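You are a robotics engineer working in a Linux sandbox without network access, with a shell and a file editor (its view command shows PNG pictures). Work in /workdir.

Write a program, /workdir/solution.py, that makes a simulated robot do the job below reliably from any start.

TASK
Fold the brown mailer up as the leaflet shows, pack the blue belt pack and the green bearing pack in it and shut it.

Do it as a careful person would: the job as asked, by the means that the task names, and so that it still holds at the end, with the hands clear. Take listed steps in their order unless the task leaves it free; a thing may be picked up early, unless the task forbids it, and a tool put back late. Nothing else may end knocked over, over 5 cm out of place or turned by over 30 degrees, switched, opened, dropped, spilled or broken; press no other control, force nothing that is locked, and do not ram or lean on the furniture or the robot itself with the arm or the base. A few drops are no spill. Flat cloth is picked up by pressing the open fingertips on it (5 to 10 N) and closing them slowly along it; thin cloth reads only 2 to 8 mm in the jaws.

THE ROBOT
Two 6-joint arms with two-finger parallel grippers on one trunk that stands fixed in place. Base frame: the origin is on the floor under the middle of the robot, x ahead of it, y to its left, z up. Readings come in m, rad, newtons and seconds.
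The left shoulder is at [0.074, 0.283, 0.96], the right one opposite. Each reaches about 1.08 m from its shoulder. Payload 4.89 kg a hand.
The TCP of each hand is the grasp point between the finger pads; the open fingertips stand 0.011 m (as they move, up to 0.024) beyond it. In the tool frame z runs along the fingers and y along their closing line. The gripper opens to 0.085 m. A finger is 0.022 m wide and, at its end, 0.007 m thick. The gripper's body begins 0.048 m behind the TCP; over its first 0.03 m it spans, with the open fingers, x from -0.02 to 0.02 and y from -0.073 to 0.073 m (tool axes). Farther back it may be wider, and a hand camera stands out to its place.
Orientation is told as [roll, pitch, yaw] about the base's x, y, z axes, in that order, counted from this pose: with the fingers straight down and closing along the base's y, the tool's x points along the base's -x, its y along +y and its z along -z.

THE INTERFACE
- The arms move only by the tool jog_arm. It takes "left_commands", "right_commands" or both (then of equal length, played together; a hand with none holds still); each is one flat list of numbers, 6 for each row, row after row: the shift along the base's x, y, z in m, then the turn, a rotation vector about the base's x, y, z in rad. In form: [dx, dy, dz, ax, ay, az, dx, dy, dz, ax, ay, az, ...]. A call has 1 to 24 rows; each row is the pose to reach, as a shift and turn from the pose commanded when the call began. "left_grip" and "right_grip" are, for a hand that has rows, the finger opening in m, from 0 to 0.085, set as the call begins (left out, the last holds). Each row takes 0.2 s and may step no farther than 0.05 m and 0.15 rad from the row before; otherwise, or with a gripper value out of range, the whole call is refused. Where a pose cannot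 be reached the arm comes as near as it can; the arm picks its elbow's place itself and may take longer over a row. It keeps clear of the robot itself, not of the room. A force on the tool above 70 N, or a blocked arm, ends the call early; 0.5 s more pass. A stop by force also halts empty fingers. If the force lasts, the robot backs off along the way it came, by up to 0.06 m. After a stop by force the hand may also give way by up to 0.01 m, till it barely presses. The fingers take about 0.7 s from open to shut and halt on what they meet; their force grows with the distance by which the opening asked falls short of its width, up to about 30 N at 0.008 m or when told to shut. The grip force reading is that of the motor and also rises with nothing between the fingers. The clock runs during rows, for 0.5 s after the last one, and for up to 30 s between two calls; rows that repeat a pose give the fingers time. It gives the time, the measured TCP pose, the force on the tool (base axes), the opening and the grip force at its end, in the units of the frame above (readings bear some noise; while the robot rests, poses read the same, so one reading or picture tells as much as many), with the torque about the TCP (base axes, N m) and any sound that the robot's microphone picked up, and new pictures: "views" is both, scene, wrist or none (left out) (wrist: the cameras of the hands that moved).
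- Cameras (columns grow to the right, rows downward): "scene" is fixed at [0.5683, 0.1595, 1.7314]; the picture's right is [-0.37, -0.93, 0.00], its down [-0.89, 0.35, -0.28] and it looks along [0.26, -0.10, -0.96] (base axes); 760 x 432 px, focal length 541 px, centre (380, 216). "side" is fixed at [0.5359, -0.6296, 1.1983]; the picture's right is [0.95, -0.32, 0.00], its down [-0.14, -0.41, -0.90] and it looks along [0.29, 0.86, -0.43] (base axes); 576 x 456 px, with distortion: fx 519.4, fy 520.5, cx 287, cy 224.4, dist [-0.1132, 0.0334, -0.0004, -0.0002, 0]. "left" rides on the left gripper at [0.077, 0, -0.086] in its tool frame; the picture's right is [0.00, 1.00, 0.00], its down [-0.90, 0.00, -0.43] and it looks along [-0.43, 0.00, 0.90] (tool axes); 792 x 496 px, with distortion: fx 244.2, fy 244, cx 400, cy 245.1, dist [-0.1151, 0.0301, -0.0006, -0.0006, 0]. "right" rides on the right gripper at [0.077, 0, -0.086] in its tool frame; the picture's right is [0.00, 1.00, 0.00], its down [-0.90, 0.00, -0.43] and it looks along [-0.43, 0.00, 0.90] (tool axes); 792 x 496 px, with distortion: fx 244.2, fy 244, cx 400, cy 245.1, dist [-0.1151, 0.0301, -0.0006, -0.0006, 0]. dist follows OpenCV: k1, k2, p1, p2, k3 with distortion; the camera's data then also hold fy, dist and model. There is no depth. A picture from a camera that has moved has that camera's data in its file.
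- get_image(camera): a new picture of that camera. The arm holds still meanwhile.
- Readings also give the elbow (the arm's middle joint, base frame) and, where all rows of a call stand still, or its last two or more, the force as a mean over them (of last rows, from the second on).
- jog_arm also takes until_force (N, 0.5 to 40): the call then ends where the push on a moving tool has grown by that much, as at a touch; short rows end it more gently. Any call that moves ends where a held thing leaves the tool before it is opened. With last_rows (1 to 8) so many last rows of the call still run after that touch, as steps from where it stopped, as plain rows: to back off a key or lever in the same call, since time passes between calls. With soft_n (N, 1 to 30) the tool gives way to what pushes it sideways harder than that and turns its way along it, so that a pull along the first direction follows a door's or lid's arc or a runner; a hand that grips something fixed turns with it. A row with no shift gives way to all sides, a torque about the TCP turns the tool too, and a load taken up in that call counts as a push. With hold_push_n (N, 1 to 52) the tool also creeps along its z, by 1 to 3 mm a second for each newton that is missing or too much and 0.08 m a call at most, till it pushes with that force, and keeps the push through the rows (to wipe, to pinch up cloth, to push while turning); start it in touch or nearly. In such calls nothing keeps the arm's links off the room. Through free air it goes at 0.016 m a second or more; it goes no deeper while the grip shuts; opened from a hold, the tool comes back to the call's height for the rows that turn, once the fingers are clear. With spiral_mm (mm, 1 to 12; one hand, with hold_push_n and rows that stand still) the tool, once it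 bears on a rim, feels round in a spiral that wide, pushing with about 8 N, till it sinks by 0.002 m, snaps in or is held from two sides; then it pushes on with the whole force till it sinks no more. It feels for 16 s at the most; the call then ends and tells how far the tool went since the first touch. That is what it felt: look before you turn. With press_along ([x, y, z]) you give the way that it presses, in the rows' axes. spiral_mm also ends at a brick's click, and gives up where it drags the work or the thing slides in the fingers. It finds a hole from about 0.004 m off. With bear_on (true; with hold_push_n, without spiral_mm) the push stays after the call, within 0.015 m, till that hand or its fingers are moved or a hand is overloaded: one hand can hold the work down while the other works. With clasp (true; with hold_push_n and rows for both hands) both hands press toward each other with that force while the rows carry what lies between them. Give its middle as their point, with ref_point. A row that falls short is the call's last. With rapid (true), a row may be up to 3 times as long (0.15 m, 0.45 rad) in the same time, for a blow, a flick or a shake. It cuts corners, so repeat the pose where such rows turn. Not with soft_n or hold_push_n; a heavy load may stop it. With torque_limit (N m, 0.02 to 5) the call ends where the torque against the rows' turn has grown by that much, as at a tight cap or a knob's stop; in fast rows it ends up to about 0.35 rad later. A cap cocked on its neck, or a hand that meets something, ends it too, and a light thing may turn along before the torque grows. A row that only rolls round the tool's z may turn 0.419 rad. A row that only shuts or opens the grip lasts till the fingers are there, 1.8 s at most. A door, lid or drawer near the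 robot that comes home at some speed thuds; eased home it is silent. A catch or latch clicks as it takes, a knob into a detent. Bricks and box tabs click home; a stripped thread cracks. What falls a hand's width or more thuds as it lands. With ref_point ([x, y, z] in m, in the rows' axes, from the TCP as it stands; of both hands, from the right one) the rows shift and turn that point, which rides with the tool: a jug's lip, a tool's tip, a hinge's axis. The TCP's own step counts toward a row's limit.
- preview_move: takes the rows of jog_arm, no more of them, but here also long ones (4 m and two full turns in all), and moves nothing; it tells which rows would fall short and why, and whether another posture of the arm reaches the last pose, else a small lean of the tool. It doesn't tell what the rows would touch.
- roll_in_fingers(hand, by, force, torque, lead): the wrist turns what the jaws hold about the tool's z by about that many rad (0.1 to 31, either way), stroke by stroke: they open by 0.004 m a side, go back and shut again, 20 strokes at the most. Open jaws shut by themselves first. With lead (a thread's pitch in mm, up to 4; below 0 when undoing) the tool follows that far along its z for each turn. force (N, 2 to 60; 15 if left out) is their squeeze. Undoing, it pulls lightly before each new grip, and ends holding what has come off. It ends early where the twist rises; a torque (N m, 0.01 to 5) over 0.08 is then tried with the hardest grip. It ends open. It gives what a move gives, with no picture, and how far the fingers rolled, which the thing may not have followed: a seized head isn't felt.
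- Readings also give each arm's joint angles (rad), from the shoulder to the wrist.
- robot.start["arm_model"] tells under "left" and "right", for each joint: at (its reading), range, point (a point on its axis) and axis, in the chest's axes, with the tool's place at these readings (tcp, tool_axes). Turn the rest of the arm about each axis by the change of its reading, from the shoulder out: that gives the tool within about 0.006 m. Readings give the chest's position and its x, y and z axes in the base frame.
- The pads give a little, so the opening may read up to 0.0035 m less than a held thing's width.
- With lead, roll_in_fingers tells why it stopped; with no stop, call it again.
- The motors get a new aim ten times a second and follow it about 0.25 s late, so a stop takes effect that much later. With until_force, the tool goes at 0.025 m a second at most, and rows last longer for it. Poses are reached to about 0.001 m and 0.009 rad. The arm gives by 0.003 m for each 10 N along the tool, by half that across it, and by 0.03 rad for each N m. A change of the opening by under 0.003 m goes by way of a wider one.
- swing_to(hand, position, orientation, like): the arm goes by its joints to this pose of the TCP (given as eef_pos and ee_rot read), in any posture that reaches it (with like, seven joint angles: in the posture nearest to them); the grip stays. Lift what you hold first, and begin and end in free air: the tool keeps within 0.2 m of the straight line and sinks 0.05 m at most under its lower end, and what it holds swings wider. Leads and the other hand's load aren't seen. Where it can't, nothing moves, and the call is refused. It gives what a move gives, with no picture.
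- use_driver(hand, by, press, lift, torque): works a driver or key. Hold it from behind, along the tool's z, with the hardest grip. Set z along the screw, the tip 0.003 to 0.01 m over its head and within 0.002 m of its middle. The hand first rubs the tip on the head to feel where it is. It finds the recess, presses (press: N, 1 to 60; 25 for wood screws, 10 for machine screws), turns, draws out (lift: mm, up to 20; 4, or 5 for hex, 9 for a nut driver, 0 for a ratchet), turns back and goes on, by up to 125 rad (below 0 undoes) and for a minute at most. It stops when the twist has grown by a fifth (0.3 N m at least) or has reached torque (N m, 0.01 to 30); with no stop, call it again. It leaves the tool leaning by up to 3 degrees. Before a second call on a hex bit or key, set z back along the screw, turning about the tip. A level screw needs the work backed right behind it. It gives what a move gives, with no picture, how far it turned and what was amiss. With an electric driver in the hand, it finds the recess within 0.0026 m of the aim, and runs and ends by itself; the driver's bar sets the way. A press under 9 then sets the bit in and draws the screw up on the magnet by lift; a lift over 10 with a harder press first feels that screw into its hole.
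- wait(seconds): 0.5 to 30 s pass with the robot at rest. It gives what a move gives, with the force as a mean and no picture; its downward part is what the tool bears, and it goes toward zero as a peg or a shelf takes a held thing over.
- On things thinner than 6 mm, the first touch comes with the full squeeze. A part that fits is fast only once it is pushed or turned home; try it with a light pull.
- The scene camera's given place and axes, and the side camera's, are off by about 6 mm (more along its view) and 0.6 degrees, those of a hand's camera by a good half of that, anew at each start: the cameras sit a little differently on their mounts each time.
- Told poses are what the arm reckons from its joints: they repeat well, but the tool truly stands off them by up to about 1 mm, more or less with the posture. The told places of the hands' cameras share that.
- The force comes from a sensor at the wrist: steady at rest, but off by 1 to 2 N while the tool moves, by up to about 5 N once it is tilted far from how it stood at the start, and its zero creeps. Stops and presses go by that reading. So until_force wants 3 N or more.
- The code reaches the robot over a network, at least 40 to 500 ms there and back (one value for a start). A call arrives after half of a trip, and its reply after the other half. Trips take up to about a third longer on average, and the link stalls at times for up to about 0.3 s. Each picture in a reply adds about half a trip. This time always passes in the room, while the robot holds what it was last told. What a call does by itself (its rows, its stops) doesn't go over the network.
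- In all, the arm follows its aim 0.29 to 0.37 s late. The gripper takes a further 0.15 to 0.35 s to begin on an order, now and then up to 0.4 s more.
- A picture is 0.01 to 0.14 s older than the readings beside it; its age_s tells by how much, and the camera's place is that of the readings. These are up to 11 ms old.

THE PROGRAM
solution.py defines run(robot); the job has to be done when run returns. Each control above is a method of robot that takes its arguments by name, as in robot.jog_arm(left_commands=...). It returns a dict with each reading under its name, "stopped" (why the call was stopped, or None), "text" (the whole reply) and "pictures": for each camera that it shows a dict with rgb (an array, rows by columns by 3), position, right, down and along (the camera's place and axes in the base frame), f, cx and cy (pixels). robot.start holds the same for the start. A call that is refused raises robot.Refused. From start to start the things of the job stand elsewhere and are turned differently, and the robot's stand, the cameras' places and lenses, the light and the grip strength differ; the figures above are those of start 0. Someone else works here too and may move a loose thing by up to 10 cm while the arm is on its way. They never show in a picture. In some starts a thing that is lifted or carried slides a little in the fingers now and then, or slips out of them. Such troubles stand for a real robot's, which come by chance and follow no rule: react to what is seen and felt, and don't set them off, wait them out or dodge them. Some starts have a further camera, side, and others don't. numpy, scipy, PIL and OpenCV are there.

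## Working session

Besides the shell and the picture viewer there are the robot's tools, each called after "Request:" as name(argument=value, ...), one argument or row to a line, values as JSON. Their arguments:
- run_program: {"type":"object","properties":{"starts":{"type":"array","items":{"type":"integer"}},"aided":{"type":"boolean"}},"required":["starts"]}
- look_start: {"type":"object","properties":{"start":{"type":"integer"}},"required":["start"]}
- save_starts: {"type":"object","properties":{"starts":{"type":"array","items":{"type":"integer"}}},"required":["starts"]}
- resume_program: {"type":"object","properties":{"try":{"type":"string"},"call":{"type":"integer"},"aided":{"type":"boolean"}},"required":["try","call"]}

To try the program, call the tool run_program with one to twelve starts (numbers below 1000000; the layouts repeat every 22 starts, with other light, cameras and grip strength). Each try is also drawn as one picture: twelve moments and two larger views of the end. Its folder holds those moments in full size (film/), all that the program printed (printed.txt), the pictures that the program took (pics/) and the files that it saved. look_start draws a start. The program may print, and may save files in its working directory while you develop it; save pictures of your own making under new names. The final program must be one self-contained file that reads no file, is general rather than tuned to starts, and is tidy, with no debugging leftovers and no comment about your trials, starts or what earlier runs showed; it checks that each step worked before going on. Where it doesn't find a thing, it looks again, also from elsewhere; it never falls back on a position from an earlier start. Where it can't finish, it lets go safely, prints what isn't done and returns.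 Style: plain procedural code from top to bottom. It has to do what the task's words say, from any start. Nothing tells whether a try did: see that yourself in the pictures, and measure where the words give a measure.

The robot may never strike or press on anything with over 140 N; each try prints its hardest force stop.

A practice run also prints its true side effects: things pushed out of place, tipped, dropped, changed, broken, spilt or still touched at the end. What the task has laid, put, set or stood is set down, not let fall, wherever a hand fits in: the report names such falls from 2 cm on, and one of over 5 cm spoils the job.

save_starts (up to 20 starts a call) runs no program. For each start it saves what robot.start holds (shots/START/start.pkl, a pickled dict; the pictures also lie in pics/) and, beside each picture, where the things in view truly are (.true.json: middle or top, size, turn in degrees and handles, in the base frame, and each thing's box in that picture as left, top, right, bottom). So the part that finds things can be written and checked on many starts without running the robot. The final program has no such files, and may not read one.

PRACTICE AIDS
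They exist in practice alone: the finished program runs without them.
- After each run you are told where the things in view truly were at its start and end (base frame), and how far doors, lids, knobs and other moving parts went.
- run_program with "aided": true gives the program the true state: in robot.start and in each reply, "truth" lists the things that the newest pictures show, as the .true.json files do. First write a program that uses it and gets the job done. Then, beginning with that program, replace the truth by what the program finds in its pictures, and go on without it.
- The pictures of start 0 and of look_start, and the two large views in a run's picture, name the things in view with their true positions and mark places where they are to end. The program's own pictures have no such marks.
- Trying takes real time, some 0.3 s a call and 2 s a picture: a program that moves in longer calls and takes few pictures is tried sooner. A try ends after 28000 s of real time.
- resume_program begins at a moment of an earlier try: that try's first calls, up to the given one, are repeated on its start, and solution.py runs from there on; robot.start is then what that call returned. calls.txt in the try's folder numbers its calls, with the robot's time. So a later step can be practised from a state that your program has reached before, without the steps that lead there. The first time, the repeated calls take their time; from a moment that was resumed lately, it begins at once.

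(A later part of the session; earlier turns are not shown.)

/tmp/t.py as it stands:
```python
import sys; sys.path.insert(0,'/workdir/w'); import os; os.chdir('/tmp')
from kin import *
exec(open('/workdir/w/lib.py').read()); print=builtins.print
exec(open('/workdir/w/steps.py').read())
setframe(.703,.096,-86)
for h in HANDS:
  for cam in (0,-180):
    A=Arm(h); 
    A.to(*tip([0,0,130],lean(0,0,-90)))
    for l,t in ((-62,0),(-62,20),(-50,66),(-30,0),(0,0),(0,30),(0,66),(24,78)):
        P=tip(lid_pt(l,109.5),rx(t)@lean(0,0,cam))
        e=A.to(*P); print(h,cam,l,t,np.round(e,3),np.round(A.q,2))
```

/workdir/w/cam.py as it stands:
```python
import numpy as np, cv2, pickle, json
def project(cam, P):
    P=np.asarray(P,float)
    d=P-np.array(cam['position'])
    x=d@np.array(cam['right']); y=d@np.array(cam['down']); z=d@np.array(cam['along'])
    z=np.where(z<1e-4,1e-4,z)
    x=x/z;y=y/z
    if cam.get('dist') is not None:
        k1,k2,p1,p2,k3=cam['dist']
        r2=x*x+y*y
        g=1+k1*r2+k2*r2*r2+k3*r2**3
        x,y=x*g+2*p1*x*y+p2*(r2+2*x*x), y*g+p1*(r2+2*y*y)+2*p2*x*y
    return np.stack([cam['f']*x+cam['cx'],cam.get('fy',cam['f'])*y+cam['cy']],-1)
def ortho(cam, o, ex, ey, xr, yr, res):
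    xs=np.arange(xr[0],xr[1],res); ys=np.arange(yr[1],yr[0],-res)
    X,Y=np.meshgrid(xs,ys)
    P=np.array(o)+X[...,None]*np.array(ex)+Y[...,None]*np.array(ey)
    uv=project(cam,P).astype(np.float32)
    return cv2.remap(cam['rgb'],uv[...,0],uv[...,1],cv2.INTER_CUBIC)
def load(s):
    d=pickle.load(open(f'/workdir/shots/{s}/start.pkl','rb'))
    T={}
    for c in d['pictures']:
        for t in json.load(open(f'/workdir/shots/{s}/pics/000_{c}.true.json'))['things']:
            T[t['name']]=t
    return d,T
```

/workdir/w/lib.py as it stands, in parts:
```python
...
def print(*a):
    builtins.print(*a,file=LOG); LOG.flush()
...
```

```bash
cd /workdir && cat n/b_see.py; cat n/z_dev.py; cat lg; cat mk; cat n/t.py
```

```text
# ---------------------------------------------------------------- the mailer's shape

def rectangle(x0, x1, y0, y1):
    return [(x0, y0), (x1, y0), (x1, y1), (x0, y1)]


def make_panels():
    """Name -> (parent, a point of its crease, way it runs from there, outline on the flat blank)."""
    notch = [(10 * cos(a), -114.5 + 10 * sin(a)) for a in range(180, -1, -30)]
    ear = [(0, 2.5), (47, 2.5), (51, 6), (51, 41), (27, 54), (0, 56)]
    wing = [(0, 2.5), (23, 12), (38, 30), (48, 50), (48, 83), (0, 102)]
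    flap = [(77, 224), (77, 255), (74, 265.5), (66.5, 273), (56.5, 275.5)]
    panels = {
        'base': (None, None, None, rectangle(-93.3, 93.3, -56.5, 56.5)),
        'front': ('base', (0, -56.5), (0, -1), [(90, -114.5), (90, -56.5), (-90, -56.5), (-90, -114.5)] + notch),
        'back': ('base', (0, 56.5), (0, 1), rectangle(-90, 90, 56.5, 114.5)),
        'lid': ('back', (0, 114.5), (0, 1), rectangle(-82, 82, 114.5, 224)),
        'flap': ('lid', (0, 224), (0, 1), flap + [(-x, y) for x, y in flap[::-1]]),
    }
    for h, s in SIDE.items():
        for wall, e in (('front', -1), ('back', 1)):
            outline = [(s * (90 + r), e * (56.5 + d)) for r, d in ear]
            panels[f'{h} {wall} ear'] = (wall, (s * 90, 0), (s, 0), outline)
        panels[h + ' outer'] = ('base', (s * 93.3, 0), (s, 0), rectangle(s * 93.3, s * 151.3, -57, 57))
        panels[h + ' top'] = (h + ' outer', (s * 151.3, 0), (s, 0), rectangle(s * 151.3, s * 158.1, -55, 55))
        panels[h + ' inner'] = (h + ' top', (s * 158.1, 0), (s, 0), rectangle(s * 158.1, s * 213.3, -52.5, 52.5))
        panels[h + ' wing'] = ('lid', (s * 82, 0), (s, 0), [(s * (82 + d), 114.5 + t) for d, t in wing])
    return panels


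def make_rim(panels):
    """Points along the outlines: panel number, place, direction along the edge, direction out of the panel."""
    rows = []
    for i, (_, _, _, outline) in enumerate(panels.values()):
        a = np.array(outline, float)
        b = np.roll(a, -1, 0)
        sense = np.sign((a[:, 0] * b[:, 1] - a[:, 1] * b[:, 0]).sum())
        for p, q in zip(a, b):
            n = int(np.linalg.norm(q - p) / 4)
            t = unit(q - p)
            for k in range(n):
                rows.append([i, *(p + (q - p) * (k + 0.5) / n), 1.5, *t, 0, sense * t[1], -sense * t[0], 0])
    rows = np.array(rows)
    return rows[:, 0].astype(int), rows[:, 1:4], rows[:, 4:7], rows[:, 7:10]


PANELS = make_panels()
RIM = make_rim(PANELS)
CARD = (0.18, 0.29)


def flat_mailer(x, y, yaw):
    return {**dict.fromkeys(PANELS, 0.0), 'x': x, 'y': y, 'yaw': yaw, 'z': TABLE, 'roll': 0.0, 'pitch': 0.0}


def place_panels(q):
    """Turn and shift of each panel from the flat blank into the base frame."""
    placed = {}
    for name, (parent, point, way, _) in PANELS.items():
        if parent is None:
            placed[name] = rz(q['yaw']) @ ry(q['roll']) @ rx(q['pitch']), vec(q['x'], q['y'], q['z'])
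        else:
            R, t = placed[parent]
            fold = turn(q[name] * vec(way[1], -way[0], 0))
            c = vec(*point, 1.5)
            placed[name] = R @ fold, t + R @ (c - fold @ c)
    return np.array([p[0] for p in placed.values()]), np.array([p[1] for p in placed.values()])


# ---------------------------------------------------------------- pictures

def make_shot(name, picture):
    """A picture with its camera and the colour measures that the searches use."""
    rgb = cv2.GaussianBlur(picture['rgb'].astype(np.float32), (0, 0), 0.7)
    light = np.percentile(rgb[::4, ::4].max(2), 95)
    logs = np.log(rgb + 0.04 * light)
    dist = picture.get('dist')
    return {
        'name': name, 'rgb': rgb, 'bright': rgb.max(2) / light,
        'red': logs[..., 0] - logs[..., 1], 'yellow': logs[..., 1] - logs[..., 2],
        'position': 1000 * vec(*picture['position']),
        'axes': np.array([picture['right'], picture['down'], picture['along']], float).T,
        'focal': vec(picture['f'], picture.get('fy') or picture['f']),
        'centre': vec(picture['cx'], picture['cy']),
        'dist': np.zeros(5) if dist is None else vec(*dist),
    }


def mount(shot, q):
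    """The camera's place and axes, corrected for the way it sits on its mount."""
    e = vec(*(q.get((shot['name'], i), 0.0) for i in range(6)))
    return shot['position'] + shot['axes'] @ e[:3], shot['axes'] @ turn(e[3:])


def project(shot, q, points):
    """Pixels of points in the base frame, and whether each lies well before the lens."""
    position, axes = mount(shot, q)
    c = (points - position) @ axes
    depth = np.maximum(c[..., 2], 0.3 * np.linalg.norm(c[..., :2], axis=-1) + 1)
    x, y = c[..., 0] / depth, c[..., 1] / depth
    k1, k2, p1, p2, k3 = shot['dist']
    r2 = x * x + y * y
    g = 1 + r2 * (k1 + r2 * (k2 + r2 * k3))
    u = x * g + 2 * p1 * x * y + p2 * (r2 + 2 * x * x)
    v = y * g + p1 * (r2 + 2 * y * y) + 2 * p2 * x * y
    return np.stack([u, v], -1) * shot['focal'] + shot['centre'], depth == c[..., 2]


def sample(image, pixels, outside=np.nan):
    grid = pixels.astype(np.float32)
    flat = grid.ndim == 2
    out = cv2.remap(image, grid[None] if flat else grid, None, cv2.INTER_LINEAR, borderValue=(outside,) * 3)
    return out[0] if flat else out


def table_grid(x0, x1, y0, y1, step, z):
    x, y = np.meshgrid(np.arange(x0, x1, step), np.arange(y0, y1, step))
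    return np.stack([x, y, np.full_like(x, z)], -1)


def from_above(shot, q, grid, key):
    pixels, ahead = project(shot, q, grid)
    pixels[~ahead] = -9
    return sample(shot[key], pixels)


def silhouette(shot, q):
    """Mask of the mailer in a picture, at twice the picture's size."""
    rows, cols = shot['red'].shape
    mask = np.zeros((2 * rows, 2 * cols), np.uint8)
    R, t = place_panels(q)
    for i, (_, _, _, outline) in enumerate(PANELS.values()):
        a = np.array(outline, float)
        ring = (a[:, None] + (np.roll(a, -1, 0) - a)[:, None] * np.arange(8)[:, None] / 8).reshape(-1, 2)
        for z in (0, 1.5, 3):
            pixels = project(shot, q, np.c_[ring, np.full(len(ring), z)] @ R[i].T + t[i])[0]
            cv2.fillPoly(mask, [np.round(16 * (2 * pixels + 0.5)).astype(np.int32)], 255, shift=4)
    return mask


def learn_card(shot, q):
    """Note the card's colour in this camera, from where the mailer is known to lie."""
    inside = cv2.erode(silhouette(shot, q)[::2, ::2], np.ones((7, 7))) > 0
    inside &= shot['bright'] > 0.35
    if inside.sum() < 500:
        return False
    S['card', shot['name']] = np.median(shot['red'][inside]), np.median(shot['yellow'][inside])
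    return True


def cardness(shot):
    """About 1 on card, 0 on the room behind it, not a number where it is too dark to tell."""
    if 'card' not in shot:
        red0, yellow0 = S['card', shot['name']]
        red, yellow = shot['red'] - red0, shot['yellow'] - yellow0
        off_hue = np.maximum(np.abs(0.85 * red - 0.53 * yellow) - 0.09, 0)
        card = np.clip(1 + (red + yellow) / 0.42, 0, 1) - off_hue / 0.12
        card[(shot['bright'] < 0.27) & (card < 0.5)] = np.nan
        shot['card'] = np.clip(card, 0, 1).astype(np.float32)
    return shot['card']


def match_outline(shot, q, reach):
    """Pair points of the mailer's expected outline with the nearest edge of card in the picture."""
    panel, flat, along, out = RIM
    R, t = place_panels(q)
    R, t = R[panel], t[panel]
    points = np.einsum('nij,nj->ni', R, flat) + t
    pixels, ahead = project(shot, q, points)
    step = lambda d: project(shot, q, points + np.einsum('nij,nj->ni', R, d))[0] - pixels
    tangent = step(along)
    length = np.linalg.norm(tangent, axis=1) + 1e-9
    normal = tangent[:, ::-1] * [1, -1] / length[:, None]
    normal *= np.where((normal * step(out)).sum(1) < 0, -1, 1)[:, None]
    face = step(np.tile(vec(0, 0, 1.5), (len(flat), 1)))
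    sign = np.where((normal * face).sum(1) < 0, -1, 1)[:, None]
    flat, pixels = flat + sign * vec(0, 0, 1.5), pixels + sign * face
    mask = silhouette(shot, q)
    free = lambda d: sample(mask, 2 * (pixels + d * normal) + 0.5, 255) < 64
    keep = ahead & free(1.5) & free(3.5) & (length > 0.2)
    panel, flat, pixels, normal, length = panel[keep], flat[keep], pixels[keep], normal[keep], length[keep]
    if not keep.any():
        return None
    offsets = np.arange(-reach - 4, reach + 5.0)
    profile = sample(cardness(shot), pixels[:, None] + offsets[:, None] * normal[:, None])
    n = len(offsets) - 7
    window = np.stack([profile[:, i:i + n] for i in range(8)])
    inner, outer = window[:2].mean(0), window[6:].mean(0)
    edge = (window[3] >= 0.5) & (window[4] < 0.5) & (inner > 0.6) & (outer < 0.4) & (inner - outer > 0.45)
    place = offsets[:n] + 1.5 + np.clip((window[2:6] - outer) / np.maximum(inner - outer, 0.1), 0, 1).sum(0)
    edge &= np.isfinite(place)
    best = np.where(edge, np.abs(place), np.inf).argmin(1)
    rows = np.arange(len(best))
    found = edge[rows, best]
    visible = np.isfinite(profile[:, reach:reach + 9]).all(1)
    goal = (pixels * normal).sum(1) + place[rows, best]
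    return {'panel': panel[found], 'flat': flat[found], 'normal': normal[found], 'goal': goal[found],
            'weight': np.minimum(length[found], 1), 'visible': visible.sum()}


def misfit(matches, q):
    R, t = place_panels(q)
    out = []
    for shot, m in matches:
        points = np.einsum('nij,nj->ni', R[m['panel']], m['flat']) + t[m['panel']]
        out.append((project(shot, q, points)[0] * m['normal']).sum(1) - m['goal'])
    return np.concatenate(out)


def fit_mailer(shots, guess, slack, reaches=(30, 22, 16, 10, 6, 4, 3)):
    """Fit the values named in slack to the outlines in the shots.

    Gives the new values, the share of the outline that agrees, and the doubt left in each value.
    """
    q = dict(guess)
    names = list(slack)
    firmness = 1 / vec(*slack.values()) ** 2
    for reach in reaches:
        matches = [(shot, match_outline(shot, q, reach)) for shot in shots]
        matches = [(shot, m) for shot, m in matches if m and len(m['goal'])]
        if not matches:
            return dict(guess), 0.0, dict(slack)
        error = misfit(matches, q)
        slope = np.stack([(misfit(matches, {**q, k: q.get(k, 0.0) + 0.05}) - error) / 0.05 for k in names], 1)
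        drift = vec(*(q.get(k, 0.0) - guess.get(k, 0.0) for k in names))
        weights = np.concatenate([m['weight'] for _, m in matches]) / 4
        change = np.zeros(len(names))
        for scale in (reach / 2, reach / 3, reach / 4, reach / 4):
            w = weights / (1 + ((error + slope @ change) / scale) ** 2) ** 2 / max(1, scale)
            normal = slope.T @ (slope * w[:, None]) + np.diag(firmness)
            change = -np.linalg.solve(normal, slope.T @ (w * error) + firmness * drift)
        for k, d in zip(names, change):
            q[k] = q.get(k, 0.0) + d
    agree = (np.abs(error + slope @ change) < 2).sum() / max(sum(m['visible'] for _, m in matches), 30)
    return q, agree, dict(zip(names, np.sqrt(np.diag(np.linalg.inv(normal)))))


def best_angle(shots, q, name, angles):
    """Of these angles of a panel, the one at which the mailer covers card best; the old one if it is as good."""
    def cover(angle):
        masks = [silhouette(shot, {**q, name: angle})[::2, ::2] > 0 for shot in shots]
        return sum(np.nansum(cardness(shot)[mask] - 0.5) for shot, mask in zip(shots, masks))

    return max([q[name], *angles], key=lambda angle: cover(angle) + 100 * (angle == q[name]))


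def spot_blank(shot):
    """Rough place of the flat blank: the best match of its shape with what is brown."""
    step, half = 5.0, 64
    grid = table_grid(-100, 1400, -900, 1000, step, TABLE + 3)
    red, yellow = (np.nan_to_num(from_above(shot, {}, grid, k)) for k in ('red', 'yellow'))
    brown = np.clip(np.minimum(1.6 * red, yellow), -0.2, 0.5).astype(np.float32)
    best = (-1, None)
    for yaw in range(-180, 180, 5):
        shape = np.zeros((2 * half + 1,) * 2, np.uint8)
        for _, _, _, outline in PANELS.values():
            corners = np.array(outline, float) @ rz(yaw)[:2, :2].T / step + half
            cv2.fillPoly(shape, [np.round(corners).astype(np.int32)], 1)
        margin = cv2.dilate(shape, np.ones((13, 13))) - shape
        inside = shape - cv2.erode(shape, np.ones((13, 13)))
        pattern = (inside / inside.sum() - margin / margin.sum()).astype(np.float32)
        _, score, _, (i, j) = cv2.minMaxLoc(cv2.matchTemplate(brown, pattern, cv2.TM_CCORR))
        if score > best[0]:
            best = (score, flat_mailer(*grid[j + half, i + half, :2], yaw))
    return best[1] if best[0] > 0.12 else None


def find_edge(shots, q):
    """The table's edge before the flat blank: the yaw that faces it squarely, and a point on it."""
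    grid = table_grid(-420, 420, -340, 160, 2.0, 0.0) @ rz(q['yaw']).T + vec(q['x'], q['y'], q['z'])
    points = []
    for shot in shots:
        pixels, ahead = project(shot, q, grid)
        pixels[~ahead] = -9
        blank = sample(cv2.dilate(silhouette(shot, q), np.ones((13, 13))), 2 * pixels, 0) > 0
        tint = cv2.blur(shot['red'] + shot['yellow'], (3, 3))
        tint, bright = sample(tint, pixels), sample(shot['bright'], pixels)
        beside = (cv2.dilate(blank.astype(np.uint8), np.ones((31, 31))) > 0) & ~blank & (bright > 0.3)
        if beside.sum() < 200:
            continue
        grey = np.percentile(tint[beside], 35)
        table = (tint < grey + 0.14) & (bright > 0.3) & ~blank
        beyond = (tint >= grey + 0.14) & (bright > 0.12) & ~blank
        rim = table[4:-4] & table[6:-2] & table[8:] & ~table[3:-5] & beyond[2:-6] & beyond[:-8]
        points.append((grid[4:-4] + grid[3:-5])[rim][:, :2] / 2)
    points = np.concatenate(points or [np.zeros((0, 2))])
    if len(points) < 60:
        return None
    best = (0, None, None)
    for yaw in q['yaw'] + np.arange(-50, 50, 0.5):
        depth = points @ vec(-sin(yaw), cos(yaw))
        votes = np.convolve(np.bincount(((depth - depth.min()) / 2).astype(int)), [1, 1, 1], 'same')
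        if votes.max() > best[0]:
            best = (votes.max(), yaw, np.abs(depth - depth.min() - 2 * votes.argmax() - 1) < 4)
    votes, yaw, on_line = best
    middle = points[on_line].mean(0)
    _, spread, axes = np.linalg.svd(points[on_line] - middle, full_matrices=False)
    if votes < 60 or spread[0] / np.sqrt(votes) < 50:
        return None
    return yaw + wrap(np.degrees(np.arctan2(axes[0, 1], axes[0, 0])) - yaw, 180), middle


PACKS = {'blue': (110, 45), 'green': (75, 40)}
PACK_HEIGHT = 16


def pack_pattern(name, yaw, step):
    """Weights that pick out a pack's coloured band and its white half against their surroundings."""
    length, width = PACKS[name]
    n = int(np.hypot(length + 70, width + 70) / 2 / step) + 1
    x, y = np.meshgrid(*[np.arange(-n, n + 1) * step] * 2)
    u, v = x * cos(yaw) + y * sin(yaw), y * cos(yaw) - x * sin(yaw)
    box = lambda a, v0, v1: np.clip(np.minimum(a - abs(u), np.minimum(v - v0, v1 - v)) / step + 0.5, 0, 1)
    grown = lambda d: box(length / 2 + d, -width / 2 - d, width / 2 + d)
    mean = lambda a: a / a.sum()
    band, white = box(length / 2, 1.5, width / 2), box(length / 2, -width / 2, 1.5)
    colour = mean(band) - mean(grown(9) - band) - 2 * mean(grown(35) - grown(18))
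    light = mean(white) - mean(box(length / 2 + 9, -width / 2 - 9, 1.5) - white)
    return colour.astype(np.float32), light.astype(np.float32)


def match_pack(shot, q, name, grid, yaws):
    """Best match of a pack's top in a grid of points: score, place, yaw."""
    step = grid[0, 1, 0] - grid[0, 0, 0]
    red, yellow, bright = (from_above(shot, q, grid, k) for k in ('red', 'yellow', 'bright'))
    red0, yellow0 = S.get(('card', shot['name']), CARD)
    red, yellow = np.nan_to_num(red - red0 + CARD[0]), np.nan_to_num(yellow - yellow0 + CARD[1])
    tint = -(red + yellow) if name == 'blue' else 2 * np.minimum(-red, yellow)
    tint = np.clip(tint - 0.15, 0, 0.55).astype(np.float32)
    pale = (np.log(np.fmax(bright, 0.3)) - np.abs(red) - np.abs(yellow)).astype(np.float32)
    best = (0.0, None, None)
    for yaw in yaws:
        colour, light = pack_pattern(name, yaw, step)
        a = cv2.filter2D(tint, -1, colour, borderType=cv2.BORDER_REPLICATE)
        b = cv2.filter2D(pale, -1, light, borderType=cv2.BORDER_REPLICATE)
        score = np.sqrt(np.maximum(a, 0) * np.clip(b, 0, 0.6))
        j, i = np.unravel_index(score.argmax(), score.shape)
        if score[j, i] > best[0]:
            best = (score[j, i], grid[j, i], yaw)
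    return best


def find_pack(shots, q, name, middle, span):
    """Place and yaw of a pack that lies within span of a point, by the shots that agree best; or None."""
    around = lambda p, r, step: table_grid(p[0] - r, p[0] + r, p[1] - r, p[1] + r, step, q['z'] + PACK_HEIGHT + 1)
    found = []
    for shot in shots:
        score, place, yaw = match_pack(shot, q, name, around(middle, span, 4.0), range(0, 360, 12))
        if score > 0.08:
            found.append(match_pack(shot, q, name, around(place, 100, 2.0), yaw + np.arange(-9, 10, 3))
                         + (shot['name'] in HANDS,))
    found = [f for f in found if f[0] > 0.16]
    if not found:
        return None
    groups = [[g for g in found if np.linalg.norm(g[1] - f[1]) < 30] for f in found]
    group = max(groups, key=lambda g: sum(f[0] ** 2 for f in g))
    return max(group, key=lambda f: (f[3], f[0]))[:3]


# ======== DEV LAYER ========
import inspect as _insp, pickle as _pk, time as _tm, base64 as _b64
_L=open('log.txt','w'); _D=[]; _T={}; _N=[0]
_NM={'front wall':'front','back wall':'back','lid':'lid','tuck flap':'flap'}
for _h in HANDS: _NM.update({_h+' outer wall':_h+' outer',_h+' wall top':_h+' top',_h+' inner wall':_h+' inner',_h+' front ear':_h+' front ear',_h+' back ear':_h+' back ear',_h+' lid wing':_h+' wing'})
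_SH={v:(''.join(w[0] for w in v.split()) if ' ' in v else v) for v in _NM.values()}
def _log(*a): print(*a,file=_L); _L.flush()
_SKIP={'move','go','both','<lambda>','jog_arm','get_image','take','<listcomp>','set_grip','_w','fold','_look','_where','_fp'}
def _where():
    f=[x for x in _insp.stack(0)[1:] if x.function not in _SKIP]
    return f[0].function if f[0].function not in('press','bear_down','ease_off') else f[0].function[:4]+'/'+[x.function for x in f if x.function not in('press','bear_down','ease_off')][0]
def _truth(r):
    T={t['name']:t for t in r.get('truth') or []}; _T.update(T); return T
def _tq(T):
    if 'brown mailer' not in T: return None
    m=T['brown mailer']; a=m['yaw']; A=[(0,0)]; B=[m['centre'][:2]]
    for k,p in {'left outer wall':(-93.3,0),'right outer wall':(93.3,0),'front wall':(0,-56.5),'back wall':(0,56.5)}.items():
        if 'brown mailer '+k in T: A.append(p); B.append(T['brown mailer '+k]['pivot'][:2])
    A=vec(*A); B=1000*vec(*B)
    if len(A)>2:
        a0=A-A.mean(0); b0=B-B.mean(0); a=float(np.clip(np.degrees(np.arctan2((a0[:,0]*b0[:,1]-a0[:,1]*b0[:,0]).sum(),(a0*b0).sum())),a-.5,a+.5))
    return (B-A@rz(a)[:2,:2].T).mean(0),a,m['tilt']
def _tline(T,est=False):
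    s=''; t=_tq(T)
    if t and 'mailer' in S: s+='off(%.1f %.1f %.1f t%d)'%(*to_mailer(vec(*t[0],740))[:2],wrap(t[1]-S['mailer']['yaw']),t[2])
    for k,v in _NM.items():
        if 'brown mailer '+k in T:
            a=T['brown mailer '+k]['now']; e=S['mailer'][v] if est else a
            if abs(e-a)>5 or v in('front','back') or abs(a)>3 and not (80<a<95 and (v.endswith(('ear','outer')) or est)): s+=' %s=%.0f'%(_SH[v],a)+('(%.0f)'%e if abs(e-a)>2.5 else '')
    return s
class _Proxy:
    def __init__(s,r): s.r=r; s.start=r.start; s.Refused=r.Refused; s.seen={}
    def get_image(s,camera,quiet=False):
        r=s.r.get_image(camera=camera); _N[0]+=1; s.seen.update(_truth(r)); p=r['pictures'][camera]
        cv2.imwrite('d%03d_%s.png'%(_N[0],camera),p['rgb'][...,::-1])
        _D.append(dict(n=_N[0],c=camera,cam={k:v for k,v in p.items() if k!='rgb'},truth=r.get('truth'),where=_where(),est=S.get('mailer')))
        _pk.dump(_D,open('data.pkl','wb')); return r
    def jog_arm(s,**k):
        r=s.r.jog_arm(**k); _N[0]+=1; old=S['reply']; S['reply']=r; w=_where(); s.seen={}
        t='#%d %.0fs %s'%(_N[0],r['time_s'],w); hs=[h for h in HANDS if h+'_commands' in k]
        for h in hs: t+=' %s(%.1f %.1f %.1f) F(%.0f %.0f %.0f) w%.1f'%(h[0].upper(),*tip_of(h),*(frame()[0].T@vec(*r[h+'_force'])),opening_of(h)) if 'mailer' in S else ''
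        x=[l for l in r['text'].split('\n') if not l.startswith(('left_','right_','time_s','chest','stops so far','left joints','right joints'))]
        t+=' '+' | '.join('TOUCH' if 'by as much as was asked' in l else l[:150] for l in x)
        if w in WATCH and _AID:
            s.get_image(hs[0]); t+='  >#%d '%_N[0]+_tline(s.seen)
        _log(t); return r
_look0=look
def _look(*a,**k):
    try: ok=_look0(*a,**k)
    finally: _D[-1]['fit']=S['mailer']
    _log('   LOOK #%d %s ok=%d a=%.2f (%.0f %.0f %.1f)'%(_N[0],_where(),ok,S['agree'],S['mailer']['x'],S['mailer']['y'],S['mailer']['yaw']),_tline(S['robot'].seen,True) if _AID else ' '.join('%s=%.0f'%(_SH[k],S['mailer'][k]) for k in _SH if abs(S['mailer'][k])>4 and (' ' not in k or not 80<S['mailer'][k]<96))); return ok
look=_look
_fp0=find_pack
def _fp(shots,q,name,*a):
    f=_fp0(shots,q,name,*a); t=[v for k,v in _T.items() if k.startswith(name+' b')]
    _log('   PACK',name,len(shots),f and '%.2f (%.0f %.0f) %.0f'%(f[0],*to_mailer(f[1])[:2],wrap(f[2]-S['mailer']['yaw'],180)),t and 'true (%.0f %.0f %.0f) %.0f'%(*to_mailer(1000*vec(*t[0]['centre'])),wrap(t[0]['yaw']-S['mailer']['yaw'],180))); return f
find_pack=_fp
_cg0=choose_grip
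def choose_grip(name):
    g=_cg0(name); _log('   GRIP',g and list(g.values())); return g
_STEPS=[l.strip()[:-2] for l in _insp.getsource(run).split('\n') if l.startswith(' '*8) and l.strip().endswith('()') and 'let_go' not in l] if 0 else STEPNAMES
def _wrapstep(name):
    f=globals()[name]
    def _w():
        global RESUME
        if RESUME:
            if RESUME[0]!=name: return
            S.update(_pk.loads(_b64.b64decode(RESUME[2]))); _N[0]=RESUME[1]; RESUME=None
        st=_b64.b64encode(_pk.dumps({k:v for k,v in S.items() if k not in('robot','shots','survey','reply')}|{'reply':{k:v for k,v in S['reply'].items() if k not in('pictures','truth')}})).decode()
        open('states.txt','a').write('%s %d %s\n'%(name,_N[0],st)); _log('== %s call %d'%(name,_N[0]),'edge %.1f %.1f'%overhang() if 'edge' in S else '')
        if name==STOP: raise SystemExit
        f()
    globals()[name]=_w
for _n in _STEPS: _wrapstep(_n)
_run0=run; _lg0=let_go
def let_go():
    import sys; _log('GIVE UP',repr(sys.exc_info()[1]))
    for c in('scene','left','right'): S['robot'].get_image(c)
    _log(_tline(S['robot'].seen)); _lg0()
def run(robot):
    global _AID
    _AID='truth' in robot.start or RESUME is not None and AIDED
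    try: _run0(_Proxy(robot))
    except SystemExit: pass
    except Exception:
        import traceback; _log(traceback.format_exc())
    _log('END cpu %.0f'%_tm.process_time())
#!/bin/bash
# lg run_start [from-regex] [lines] [grep]
d=/workdir/runs/$1; [ -z "$1" ] && d=$(ls -dt /workdir/runs/* | head -1); echo $d; sed -E "s/(left|right) joints allow a turn about the tool's z of: \[[^]]*\]( \| )?//g; s/; the commanded pose is now the measured one//; s/ (lt|rt)=9[1-3]//g; s/ (li|ri)=8[6-8]//g" $d/log.txt | cut -c1-210 | sed -n "/${2:-.}/,\$p" | grep -E "${4:-.}" | head -${3:-200}; cut -c1-200 $d/printed.txt | tail -1
#!/usr/bin/env python3
# mk [final] [watch=a,b] [stop=step] [resume=run:step]
import sys,re,os,subprocess
os.chdir('/workdir'); o=dict(a.split('=') if '=' in a else (a,1) for a in sys.argv[1:])
s=''.join(open('n/'+f).read() for f in('a_base.py','b_see.py','c_move.py','d_steps.py'))
if 'final' not in o:
    steps=re.findall(r'^        (\w+)\(\)$',s[s.index('def run('):],re.M); steps.remove('let_go'); res=None
    if 'resume' in o:
        r,st=o['resume'].split(':'); l=[l.split() for l in open('runs/%s/states.txt'%r) if l.split()[0]==st][0]; res=(st,int(l[1]),l[2]); print('resume',r,'call',l[1])
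    s+='\nSTEPNAMES=%r\nWATCH=%r\nSTOP=%r\nRESUME=%r\nAIDED=True\n'%(steps,o.get('watch','').split(','),o.get('stop'),res)+open('n/z_dev.py').read()
open('solution.py','w').write(s); subprocess.run('python3 -m py_compile solution.py; python3 w/chk.py solution.py',shell=True)
import sys,pickle,json,time,glob
sys.path.insert(0,'/workdir/w')
exec(open('/workdir/n/a_base.py').read()); exec(open('/workdir/n/b_see.py').read())
import cam as C
np.set_printoptions(precision=2,suppress=True,linewidth=200)
NAMES={'front wall':'front','back wall':'back','lid':'lid','tuck flap':'flap'}
for h in HANDS:
    NAMES.update({h+' outer wall':h+' outer',h+' wall top':h+' top',h+' inner wall':h+' inner',h+' front ear':h+' front ear',h+' back ear':h+' back ear',h+' lid wing':h+' wing'})
def overlay(shot,q,reach=3):
    im=np.clip(shot['rgb'][...,::-1]*(200/np.percentile(shot['rgb'],95)),0,255).astype(np.uint8).copy()
    q={**q,**shot.get('fixed',{})}
    m=silhouette(shot,q)[::2,::2]; im[(m-cv2.erode(m,np.ones((2,2))))>0]=(255,0,0)
    mm=match_outline(shot,q,reach)
    if mm:
        R,t=place_panels(q); P=np.einsum('nij,nj->ni',R[mm['panel']],mm['flat'])+t[mm['panel']]; px=project(shot,q,P)[0]
        px=px+mm['normal']*(mm['goal']-(px*mm['normal']).sum(1))[:,None]
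        for p in px: cv2.circle(im,(int(round(p[0])),int(round(p[1]))),1,(0,0,255),-1)
    return im
def mos(ims,n=2,sz=None):
    sz=sz or (ims[0].shape[1],ims[0].shape[0]); ims=[cv2.resize(i,sz) for i in ims]
    while len(ims)%n: ims.append(ims[0]*0)
    cv2.imwrite('/tmp/m.png',np.vstack([np.hstack(ims[i:i+n]) for i in range(0,len(ims),n)]))
def truth_q(q,tr):
    q=dict(q); T={t['name']:t for t in tr}
    for k,v in NAMES.items():
        if 'brown mailer '+k in T: q[v]=T['brown mailer '+k]['now']
    if 'brown mailer' in T:
        m=T['brown mailer']; a=m['yaw']; A=[(0,0)]; B=[m['centre'][:2]]
        for k,p in {'left outer wall':(-93.3,0),'right outer wall':(93.3,0),'front wall':(0,-56.5),'back wall':(0,56.5)}.items():
            if 'brown mailer '+k in T: A.append(p); B.append(T['brown mailer '+k]['pivot'][:2])
        A=vec(*A); B=1000*vec(*B)
        if len(A)>2:
            a0=A-A.mean(0); b0=B-B.mean(0); a=float(np.clip(np.degrees(np.arctan2((a0[:,0]*b0[:,1]-a0[:,1]*b0[:,0]).sum(),(a0*b0).sum())),a-.5,a+.5))
        q['x'],q['y']=(B-A@rz(a)[:2,:2].T).mean(0); q['yaw']=a
    return q
def load_run(r):
    D=pickle.load(open('/workdir/runs/%s/data.pkl'%r,'rb')); q=flat_mailer(0,0,0)
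    for d in D:
        q=truth_q(q,d['truth'] or []); d['q']=q
        d['shot']=lambda d=d: make_shot(d['c'],{**d['cam'],'rgb':cv2.imread('/workdir/runs/%s/d%03d_%s.png'%(r,d['n'],d['c']))[...,::-1]})
    return D
CAM={(h,i):(3 if i<3 else 0.35) for h in HANDS for i in range(6)}
```

```bash
cd /workdir && ./lg 042_start1 'prepare_sides' 80; ./lg 042_start15 'roll_left' 120
```

```text
/workdir/runs/042_start1
== prepare_sides call 66 edge 27.2 1.4
#67 141s lift_side L(-187.9 -47.0 -24.5) F(1 0 2) w0.0 
#68 143s lift_side L(-117.9 -40.2 93.7) F(0 0 2) w0.0 
#69 148s lift_side L(-220.2 -20.4 135.1) F(0 -0 0) w0.0 
   LOOK #70 prepare_sides ok=1 a=0.79 (637 137 -89.0) off(0.3 -1.1 -0.5 t0) front=67 back=65 rw=54(47)
#71 151s right_walls L(-76.1 100.1 41.9) F(-1 -0 1) w0.0 
#72 153s right_walls L(-76.5 68.7 42.7) F(-1 8 2) w0.0 
#73 154s right_walls L(-180.1 99.9 109.4) F(-1 -0 1) w0.0 
#74 157s right_walls L(-76.4 -100.6 42.2) F(0 0 2) w0.0 
#75 159s right_walls L(-76.1 -67.1 42.8) F(0 -5 5) w0.0 
#76 160s right_walls L(-179.9 -100.1 110.2) F(-0 0 2) w0.0 
#77 163s right_walls L(-200.0 0.2 135.3) F(0 -0 0) w0.0 
#78 165s ease/free_base R(32.3 16.7 4.6) F(0 -0 -1) w44.5 
#79 167s free_base R(200.7 -0.2 135.4) F(-1 0 -0) w0.0 
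   LOOK #81 prepare_sides ok=1 a=0.87 (635 139 -89.4) off(0.9 0.7 0.1 t0) lo=35 lw=48 rw=54
#82 171s hold_ears R(93.0 11.5 27.3) F(1 0 4) w26.0   >#83 off(1.0 1.0 -0.1 t0) front=78 back=70 lw=48 rw=54
#84 173s hold_ears R(91.6 11.9 27.1) F(-0 -1 3) w3.1   >#85 off(-0.5 1.4 -0.5 t0) front=78 back=70 lw=48 rw=54
#86 176s hold_ears R(90.3 8.9 9.5) F(-1 -4 20) w2.9   >#87 off(0.0 3.0 -0.1 t0) front=90 back=89 lw=48 rw=54
#88 177s hold_ears R(91.2 7.4 9.8) F(-0 1 5) w3.1   >#89 off(1.3 1.4 0.1 t0) front=90 back=89 lw=48 rw=54
   LOOK #90 hold_ears ok=1 a=0.84 (636 138 -89.4) off(0.3 0.6 0.1 t0) front=90 back=89 lw=48 rfe=90(81) rbe=90(81) rw=54(51)
#91 183s lean_lid_back L(-30.4 136.4 51.7) F(1 0 4) w0.0 
#92 186s lean_lid_back L(-200.6 0.5 134.8) F(0 -0 1) w0.0 
   LOOK #93 prepare_sides ok=1 a=0.84 (637 138 -89.7) off(0.4 0.3 0.2 t0) front=90 back=89 lid=-54 lw=48 rfe=90(81) rbe=90(81) rw=54(51)
== roll_left call 93 edge 27.8 0.4
#94 190s wrap_side L(-221.8 -3.3 37.4) F(-2 0 3) w59.3 
#95 194s wrap_side L(-97.5 -2.2 62.1) F(-38 -1 43) w61.6 
#96 195s wrap_side L(-91.9 -2.1 62.4) F(-40 -0 51) w62.4 
GIVE UP GiveUp('the left inner wall is caught on its way down')
off(13.3 1.0 -0.7 t1) front=90 back=90 lo=51 lt=5 li=22 lw=48 rfe=98 rbe=98
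#100 197s let_go L(-91.9 -4.3 60.9) F(-31 1 29) w85.5 
#101 203s let_go L(-106.4 -38.7 158.5) F(1 0 2) w82.4 
#102 204s let_go R(90.4 6.2 11.0) F(0 0 3) w22.9 
#103 210s let_go R(91.1 -42.3 121.7) F(0 1 2) w22.9 
END cpu 12
Not done, the mailer is not packed and shut: the left inner wall is caught on its way down.
/workdir/runs/042_start15
== roll_left call 93 edge 31.3 0.3
#94 200s wrap_side L(-221.0 -4.3 37.2) F(1 -0 -1) w59.2 
#95 204s wrap_side L(-81.6 -4.7 45.9) F(-1 -0 1) w59.6 
#96 204s wrap_side L(-74.1 -5.4 42.3) F(-0 -0 1) w59.6 
#97 207s wrap_side L(-73.7 -5.4 42.0) F(1 -1 1) w56.0 
#98 208s wrap_side L(-76.3 -5.5 36.9) F(-0 -0 3) w56.0 
#99 210s wrap_side L(-75.2 -5.3 34.9) F(2 -1 1) w46.1 
#100 211s wrap_side L(-75.6 -4.6 26.0) F(1 0 2) w45.5 
#101 212s wrap_side L(-75.6 -4.6 25.2) F(1 -0 2) w42.8 
#102 213s wrap_side L(-78.8 -5.4 17.2) F(0 -0 2) w42.8 
#103 215s wrap_side L(-78.3 -4.9 16.1) F(0 0 0) w35.6 
#104 216s wrap_side L(-83.6 -5.1 14.0) F(1 0 1) w35.3 
#105 219s wrap_side L(-83.9 -5.0 12.5) F(0 -0 0) w24.5 stopped in row 3 (left hand): the held thing left the tool
#106 221s wrap_side L(-83.6 -3.8 13.2) F(-1 0 -0) w23.9 stopped in row 3 (left hand): the held thing left the tool
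#107 222s wrap_side L(-83.7 -3.8 13.2) F(-1 -0 -0) w23.6 
#108 224s wrap_side L(-89.7 -3.7 15.0) F(-2 -0 0) w9.2 
#109 226s latch_side L(-89.7 -3.7 15.0) F(0 -0 -0) w13.1 
#110 228s latch_side L(-88.9 34.4 34.2) F(2 1 0) w13.1 
#111 230s latch_side L(-88.8 34.4 21.1) F(1 1 1) w13.1 heard: click, click | TOUCH
#112 232s latch_side L(-89.7 34.5 21.2) F(1 2 3) w9.5 
#113 234s pres/latch_side L(-89.5 34.5 20.1) F(0 2 25) w9.5 
#114 236s latch_side R(90.0 4.8 10.1) F(-2 2 -1) w23.9 
#115 238s pres/latch_side L(-89.6 33.6 18.3) F(0 4 45) w9.5 
#116 241s pres/latch_side L(-89.2 33.5 19.2) F(2 -0 9) w9.5 
#117 244s free_ears R(199.9 -0.4 136.3) F(-1 -0 -1) w23.9 
   LOOK #118 roll_left ok=1 a=0.76 (638 148 -89.6) off(-1.0 4.6 -0.6 t1) front=84(88) back=90(87) lid=-54(-49) lw=49 rw=50(54)
== roll_right call 118 edge 29.9 0.5
#119 248s lift_side R(187.7 -46.4 -23.1) F(-3 1 -0) w0.0 
#120 251s lift_side R(117.8 -40.1 95.3) F(-2 2 -1) w0.0 
#121 255s lift_side R(219.4 -20.3 136.8) F(-1 0 -1) w0.0 
   LOOK #122 roll_right ok=1 a=0.78 (642 149 -90.0) off(0.6 1.7 -0.2 t1) front=84(88) back=89 lid=-54(-51) lw=49 ro=37
#123 259s wrap_side R(221.0 -4.2 38.7) F(-4 -1 2) w58.9 
#124 263s wrap_side R(81.7 -3.8 47.3) F(-2 0 4) w59.2 
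#125 264s wrap_side R(74.8 -4.5 44.0) F(-2 0 3) w59.2 
#126 266s wrap_side R(73.8 -4.4 42.6) F(-1 -1 2) w55.6 
#127 267s wrap_side R(75.2 -4.6 39.9) F(-3 -1 3) w59.2 stopped in row 2 (right hand): the held thing left the tool
#128 269s wrap_side R(75.5 -4.2 37.0) F(-5 0 3) w56.0 
#129 271s wrap_side R(75.2 -4.0 35.5) F(-0 1 1) w46.1 
#130 272s wrap_side R(75.2 -4.1 28.9) F(-2 1 2) w49.1 stopped in row 1 (right hand): the held thing left the tool
#131 275s wrap_side R(75.5 -4.6 25.0) F(-5 -1 2) w45.5 
#132 277s wrap_side R(75.9 -3.8 24.7) F(-3 -0 1) w43.2 
#133 278s wrap_side R(78.8 -3.9 16.9) F(-2 1 3) w42.5 
#134 280s wrap_side R(78.4 -4.1 15.3) F(-3 0 2) w36.0 
#135 281s wrap_side R(84.3 -3.9 13.5) F(-2 1 1) w36.0 
#136 282s wrap_side R(83.6 -4.2 12.5) F(-5 1 0) w25.9 
#137 285s wrap_side R(90.7 -3.6 15.6) F(1 2 2) w9.5 
#138 287s latch_side R(90.0 -3.9 14.8) F(-1 1 -0) w13.1 
#139 289s latch_side R(90.0 34.4 33.6) F(-2 2 -0) w13.7 
#140 291s latch_side R(89.9 34.0 21.6) F(-1 2 1) w13.7 heard: click, click | TOUCH
#141 293s latch_side R(90.3 34.5 21.8) F(-2 3 -0) w9.5 
#142 295s pres/latch_side R(90.1 34.9 20.2) F(1 2 24) w9.5 
#143 298s pres/latch_side R(89.6 35.0 19.1) F(2 2 45) w9.5 
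#144 300s pres/latch_side R(89.9 34.4 20.2) F(-1 3 8) w9.5 
#145 302s ease/release_roll R(90.3 27.2 31.1) F(-2 3 0) w34.4 
#146 306s release_roll R(199.4 0.3 136.1) F(-1 -0 -0) w34.4 
#147 307s slide_onto_table L(-106.7 66.0 20.6) F(2 1 1) w9.5 
#148 308s ease/release_roll L(-90.1 24.9 36.1) F(1 1 0) w34.4 
#149 312s release_roll L(-200.1 0.2 135.8) F(-1 -1 -1) w34.4 
   LOOK #151 roll_right ok=1 a=0.84 (675 167 -89.3) off(0.5 1.1 -0.1 t0) lw=49(52) rw=50(53)
== pack_both call 151 edge 66.4 0.8
   GRIP ['left', 0, 0, 0, 0, 45, 0, np.float64(-60.722987568840495), True]
#152 315s pick_up L(-222.4 209.9 123.9) F(-1 -0 0) w85.1 
   PACK blue 1 0.34 (-223 212) -61 true (-224 215 8) -62
#154 317s pick_up L(-222.4 212.1 39.6) F(-1 -0 -0) w67.1 
   PACK blue 1 0.32 (-223 212) -61 true (-224 215 8) -62
#156 319s pick_up L(-222.4 212.4 7.9) F(-1 -0 0) w67.1 
#157 322s pick_up L(-222.4 212.5 3.2) F(-1 -1 0) w44.5 
#158 327s carry L(-0.2 -0.4 78.6) F(-1 -0 -1) w44.5 
#159 329s carry L(-0.2 -0.2 18.4) F(-1 0 -0) w44.5 
#160 330s carry L(0.1 -0.1 6.4) F(-0 1 1) w44.5 TOUCH
#161 332s carry L(0.1 -0.3 8.2) F(-1 -0 -1) w52.0 
#162 336s carry L(-200.0 0.1 138.5) F(-0 -0 -1) w52.4 
GIVE UP GiveUp('the mailer is not to be seen as it should be')
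off(-198.0 0.4 -89.6 t0) front=85 back=89 lt=90 li=89
#168 342s let_go L(-200.1 -0.1 141.6) F(-1 -0 -1) w59.2 
#169 348s let_go L(-200.1 -20.3 262.3) F(-1 -0 -1) w61.2 
#170 350s let_go R(216.8 -34.7 141.1) F(-2 1 -1) w54.4 
#171 356s let_go R(216.4 -55.1 261.0) F(-1 1 -1) w54.4 
END cpu 15
Not done, the mailer is not packed and shut: the mailer is not to be seen as it should be.
```

```bash
cd /workdir && ls runs/042_start15 runs/042_start15/film | head -120; ./lg 042_start1 '#9[3-9]' 10; grep -n "ok=\|PACK" runs/042_start15/log.txt | tail -5; sed -n 1,200p runs/042_start15/printed.txt | tail -5
```

```text
runs/042_start15:
calls.txt
d001_scene.png
d003_left.png
d004_right.png
d006_left.png
d007_right.png
d009_left.png
d010_right.png
d012_left.png
d013_right.png
d018_left.png
d019_right.png
d033_left.png
d041_right.png
d045_right.png
d047_right.png
d051_right.png
d054_left.png
d055_right.png
d062_left.png
d066_left.png
d070_left.png
d080_left.png
d081_right.png
d083_right.png
d085_right.png
d087_right.png
d089_right.png
d090_left.png
d093_left.png
d118_right.png
d122_right.png
d150_left.png
d151_right.png
d153_left.png
d155_left.png
d163_left.png
d164_right.png
d165_scene.png
d166_left.png
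d167_right.png
data.pkl
film
film.png
log.txt
pics
printed.txt
solution.py
states.txt

runs/042_start15/film:
00_0s.png
01_19s.png
02_38s.png
03_62s.png
04_79s.png
05_105s.png
06_126s.png
07_168s.png
08_204s.png
09_255s.png
10_300s.png
11_356s.png
/workdir/runs/042_start1
   LOOK #93 prepare_sides ok=1 a=0.84 (637 138 -89.7) off(0.4 0.3 0.2 t0) front=90 back=89 lid=-54 lw=48 rfe=90(81) rbe=90(81) rw=54(51)
== roll_left call 93 edge 27.8 0.4
#94 190s wrap_side L(-221.8 -3.3 37.4) F(-2 0 3) w59.3 
#95 194s wrap_side L(-97.5 -2.2 62.1) F(-38 -1 43) w61.6 
#96 195s wrap_side L(-91.9 -2.1 62.4) F(-40 -0 51) w62.4 
GIVE UP GiveUp('the left inner wall is caught on its way down')
off(13.3 1.0 -0.7 t1) front=90 back=90 lo=51 lt=5 li=22 lw=48 rfe=98 rbe=98
#100 197s let_go L(-91.9 -4.3 60.9) F(-31 1 29) w85.5 
#101 203s let_go L(-106.4 -38.7 158.5) F(1 0 2) w82.4 
#102 204s let_go R(90.4 6.2 11.0) F(0 0 3) w22.9 
Not done, the mailer is not packed and shut: the left inner wall is caught on its way down.
112:   LOOK #118 roll_left ok=1 a=0.76 (638 148 -89.6) off(-1.0 4.6 -0.6 t1) front=84(88) back=90(87) lid=-54(-49) lw=49 rw=50(54)
117:   LOOK #122 roll_right ok=1 a=0.78 (642 149 -90.0) off(0.6 1.7 -0.2 t1) front=84(88) back=89 lid=-54(-51) lw=49 ro=37
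145:   LOOK #151 roll_right ok=1 a=0.84 (675 167 -89.3) off(0.5 1.1 -0.1 t0) lw=49(52) rw=50(53)
149:   PACK blue 1 0.34 (-223 212) -61 true (-224 215 8) -62
151:   PACK blue 1 0.32 (-223 212) -61 true (-224 215 8) -62
Not done, the mailer is not packed and shut: the mailer is not to be seen as it should be.
```

```bash
cd /workdir && python3 - <<'E'
import cv2,numpy as np
def M(fs,out,sz=(792,496),n=2):
    ims=[cv2.resize(cv2.imread(f),sz) for f in fs]
    while len(ims)%n: ims.append(ims[0]*0)
    cv2.imwrite(out,np.vstack([np.hstack(ims[i:i+n]) for i in range(0,len(ims),n)]))
M(['runs/042_start15/d163_left.png','runs/042_start15/d164_right.png','runs/042_start15/d165_scene.png','runs/042_start15/film/11_356s.png'],'/tmp/a.png')
import glob
print(sorted(glob.glob('runs/042_start1/d09*')))
M(['runs/042_start1/d093_left.png','runs/042_start1/d097_scene.png','runs/042_start1/d098_left.png','runs/042_start1/d099_right.png'],'/tmp/b.png')
E
```

```text
['runs/042_start1/d090_left.png', 'runs/042_start1/d093_left.png', 'runs/042_start1/d097_scene.png', 'runs/042_start1/d098_left.png', 'runs/042_start1/d099_right.png']
```

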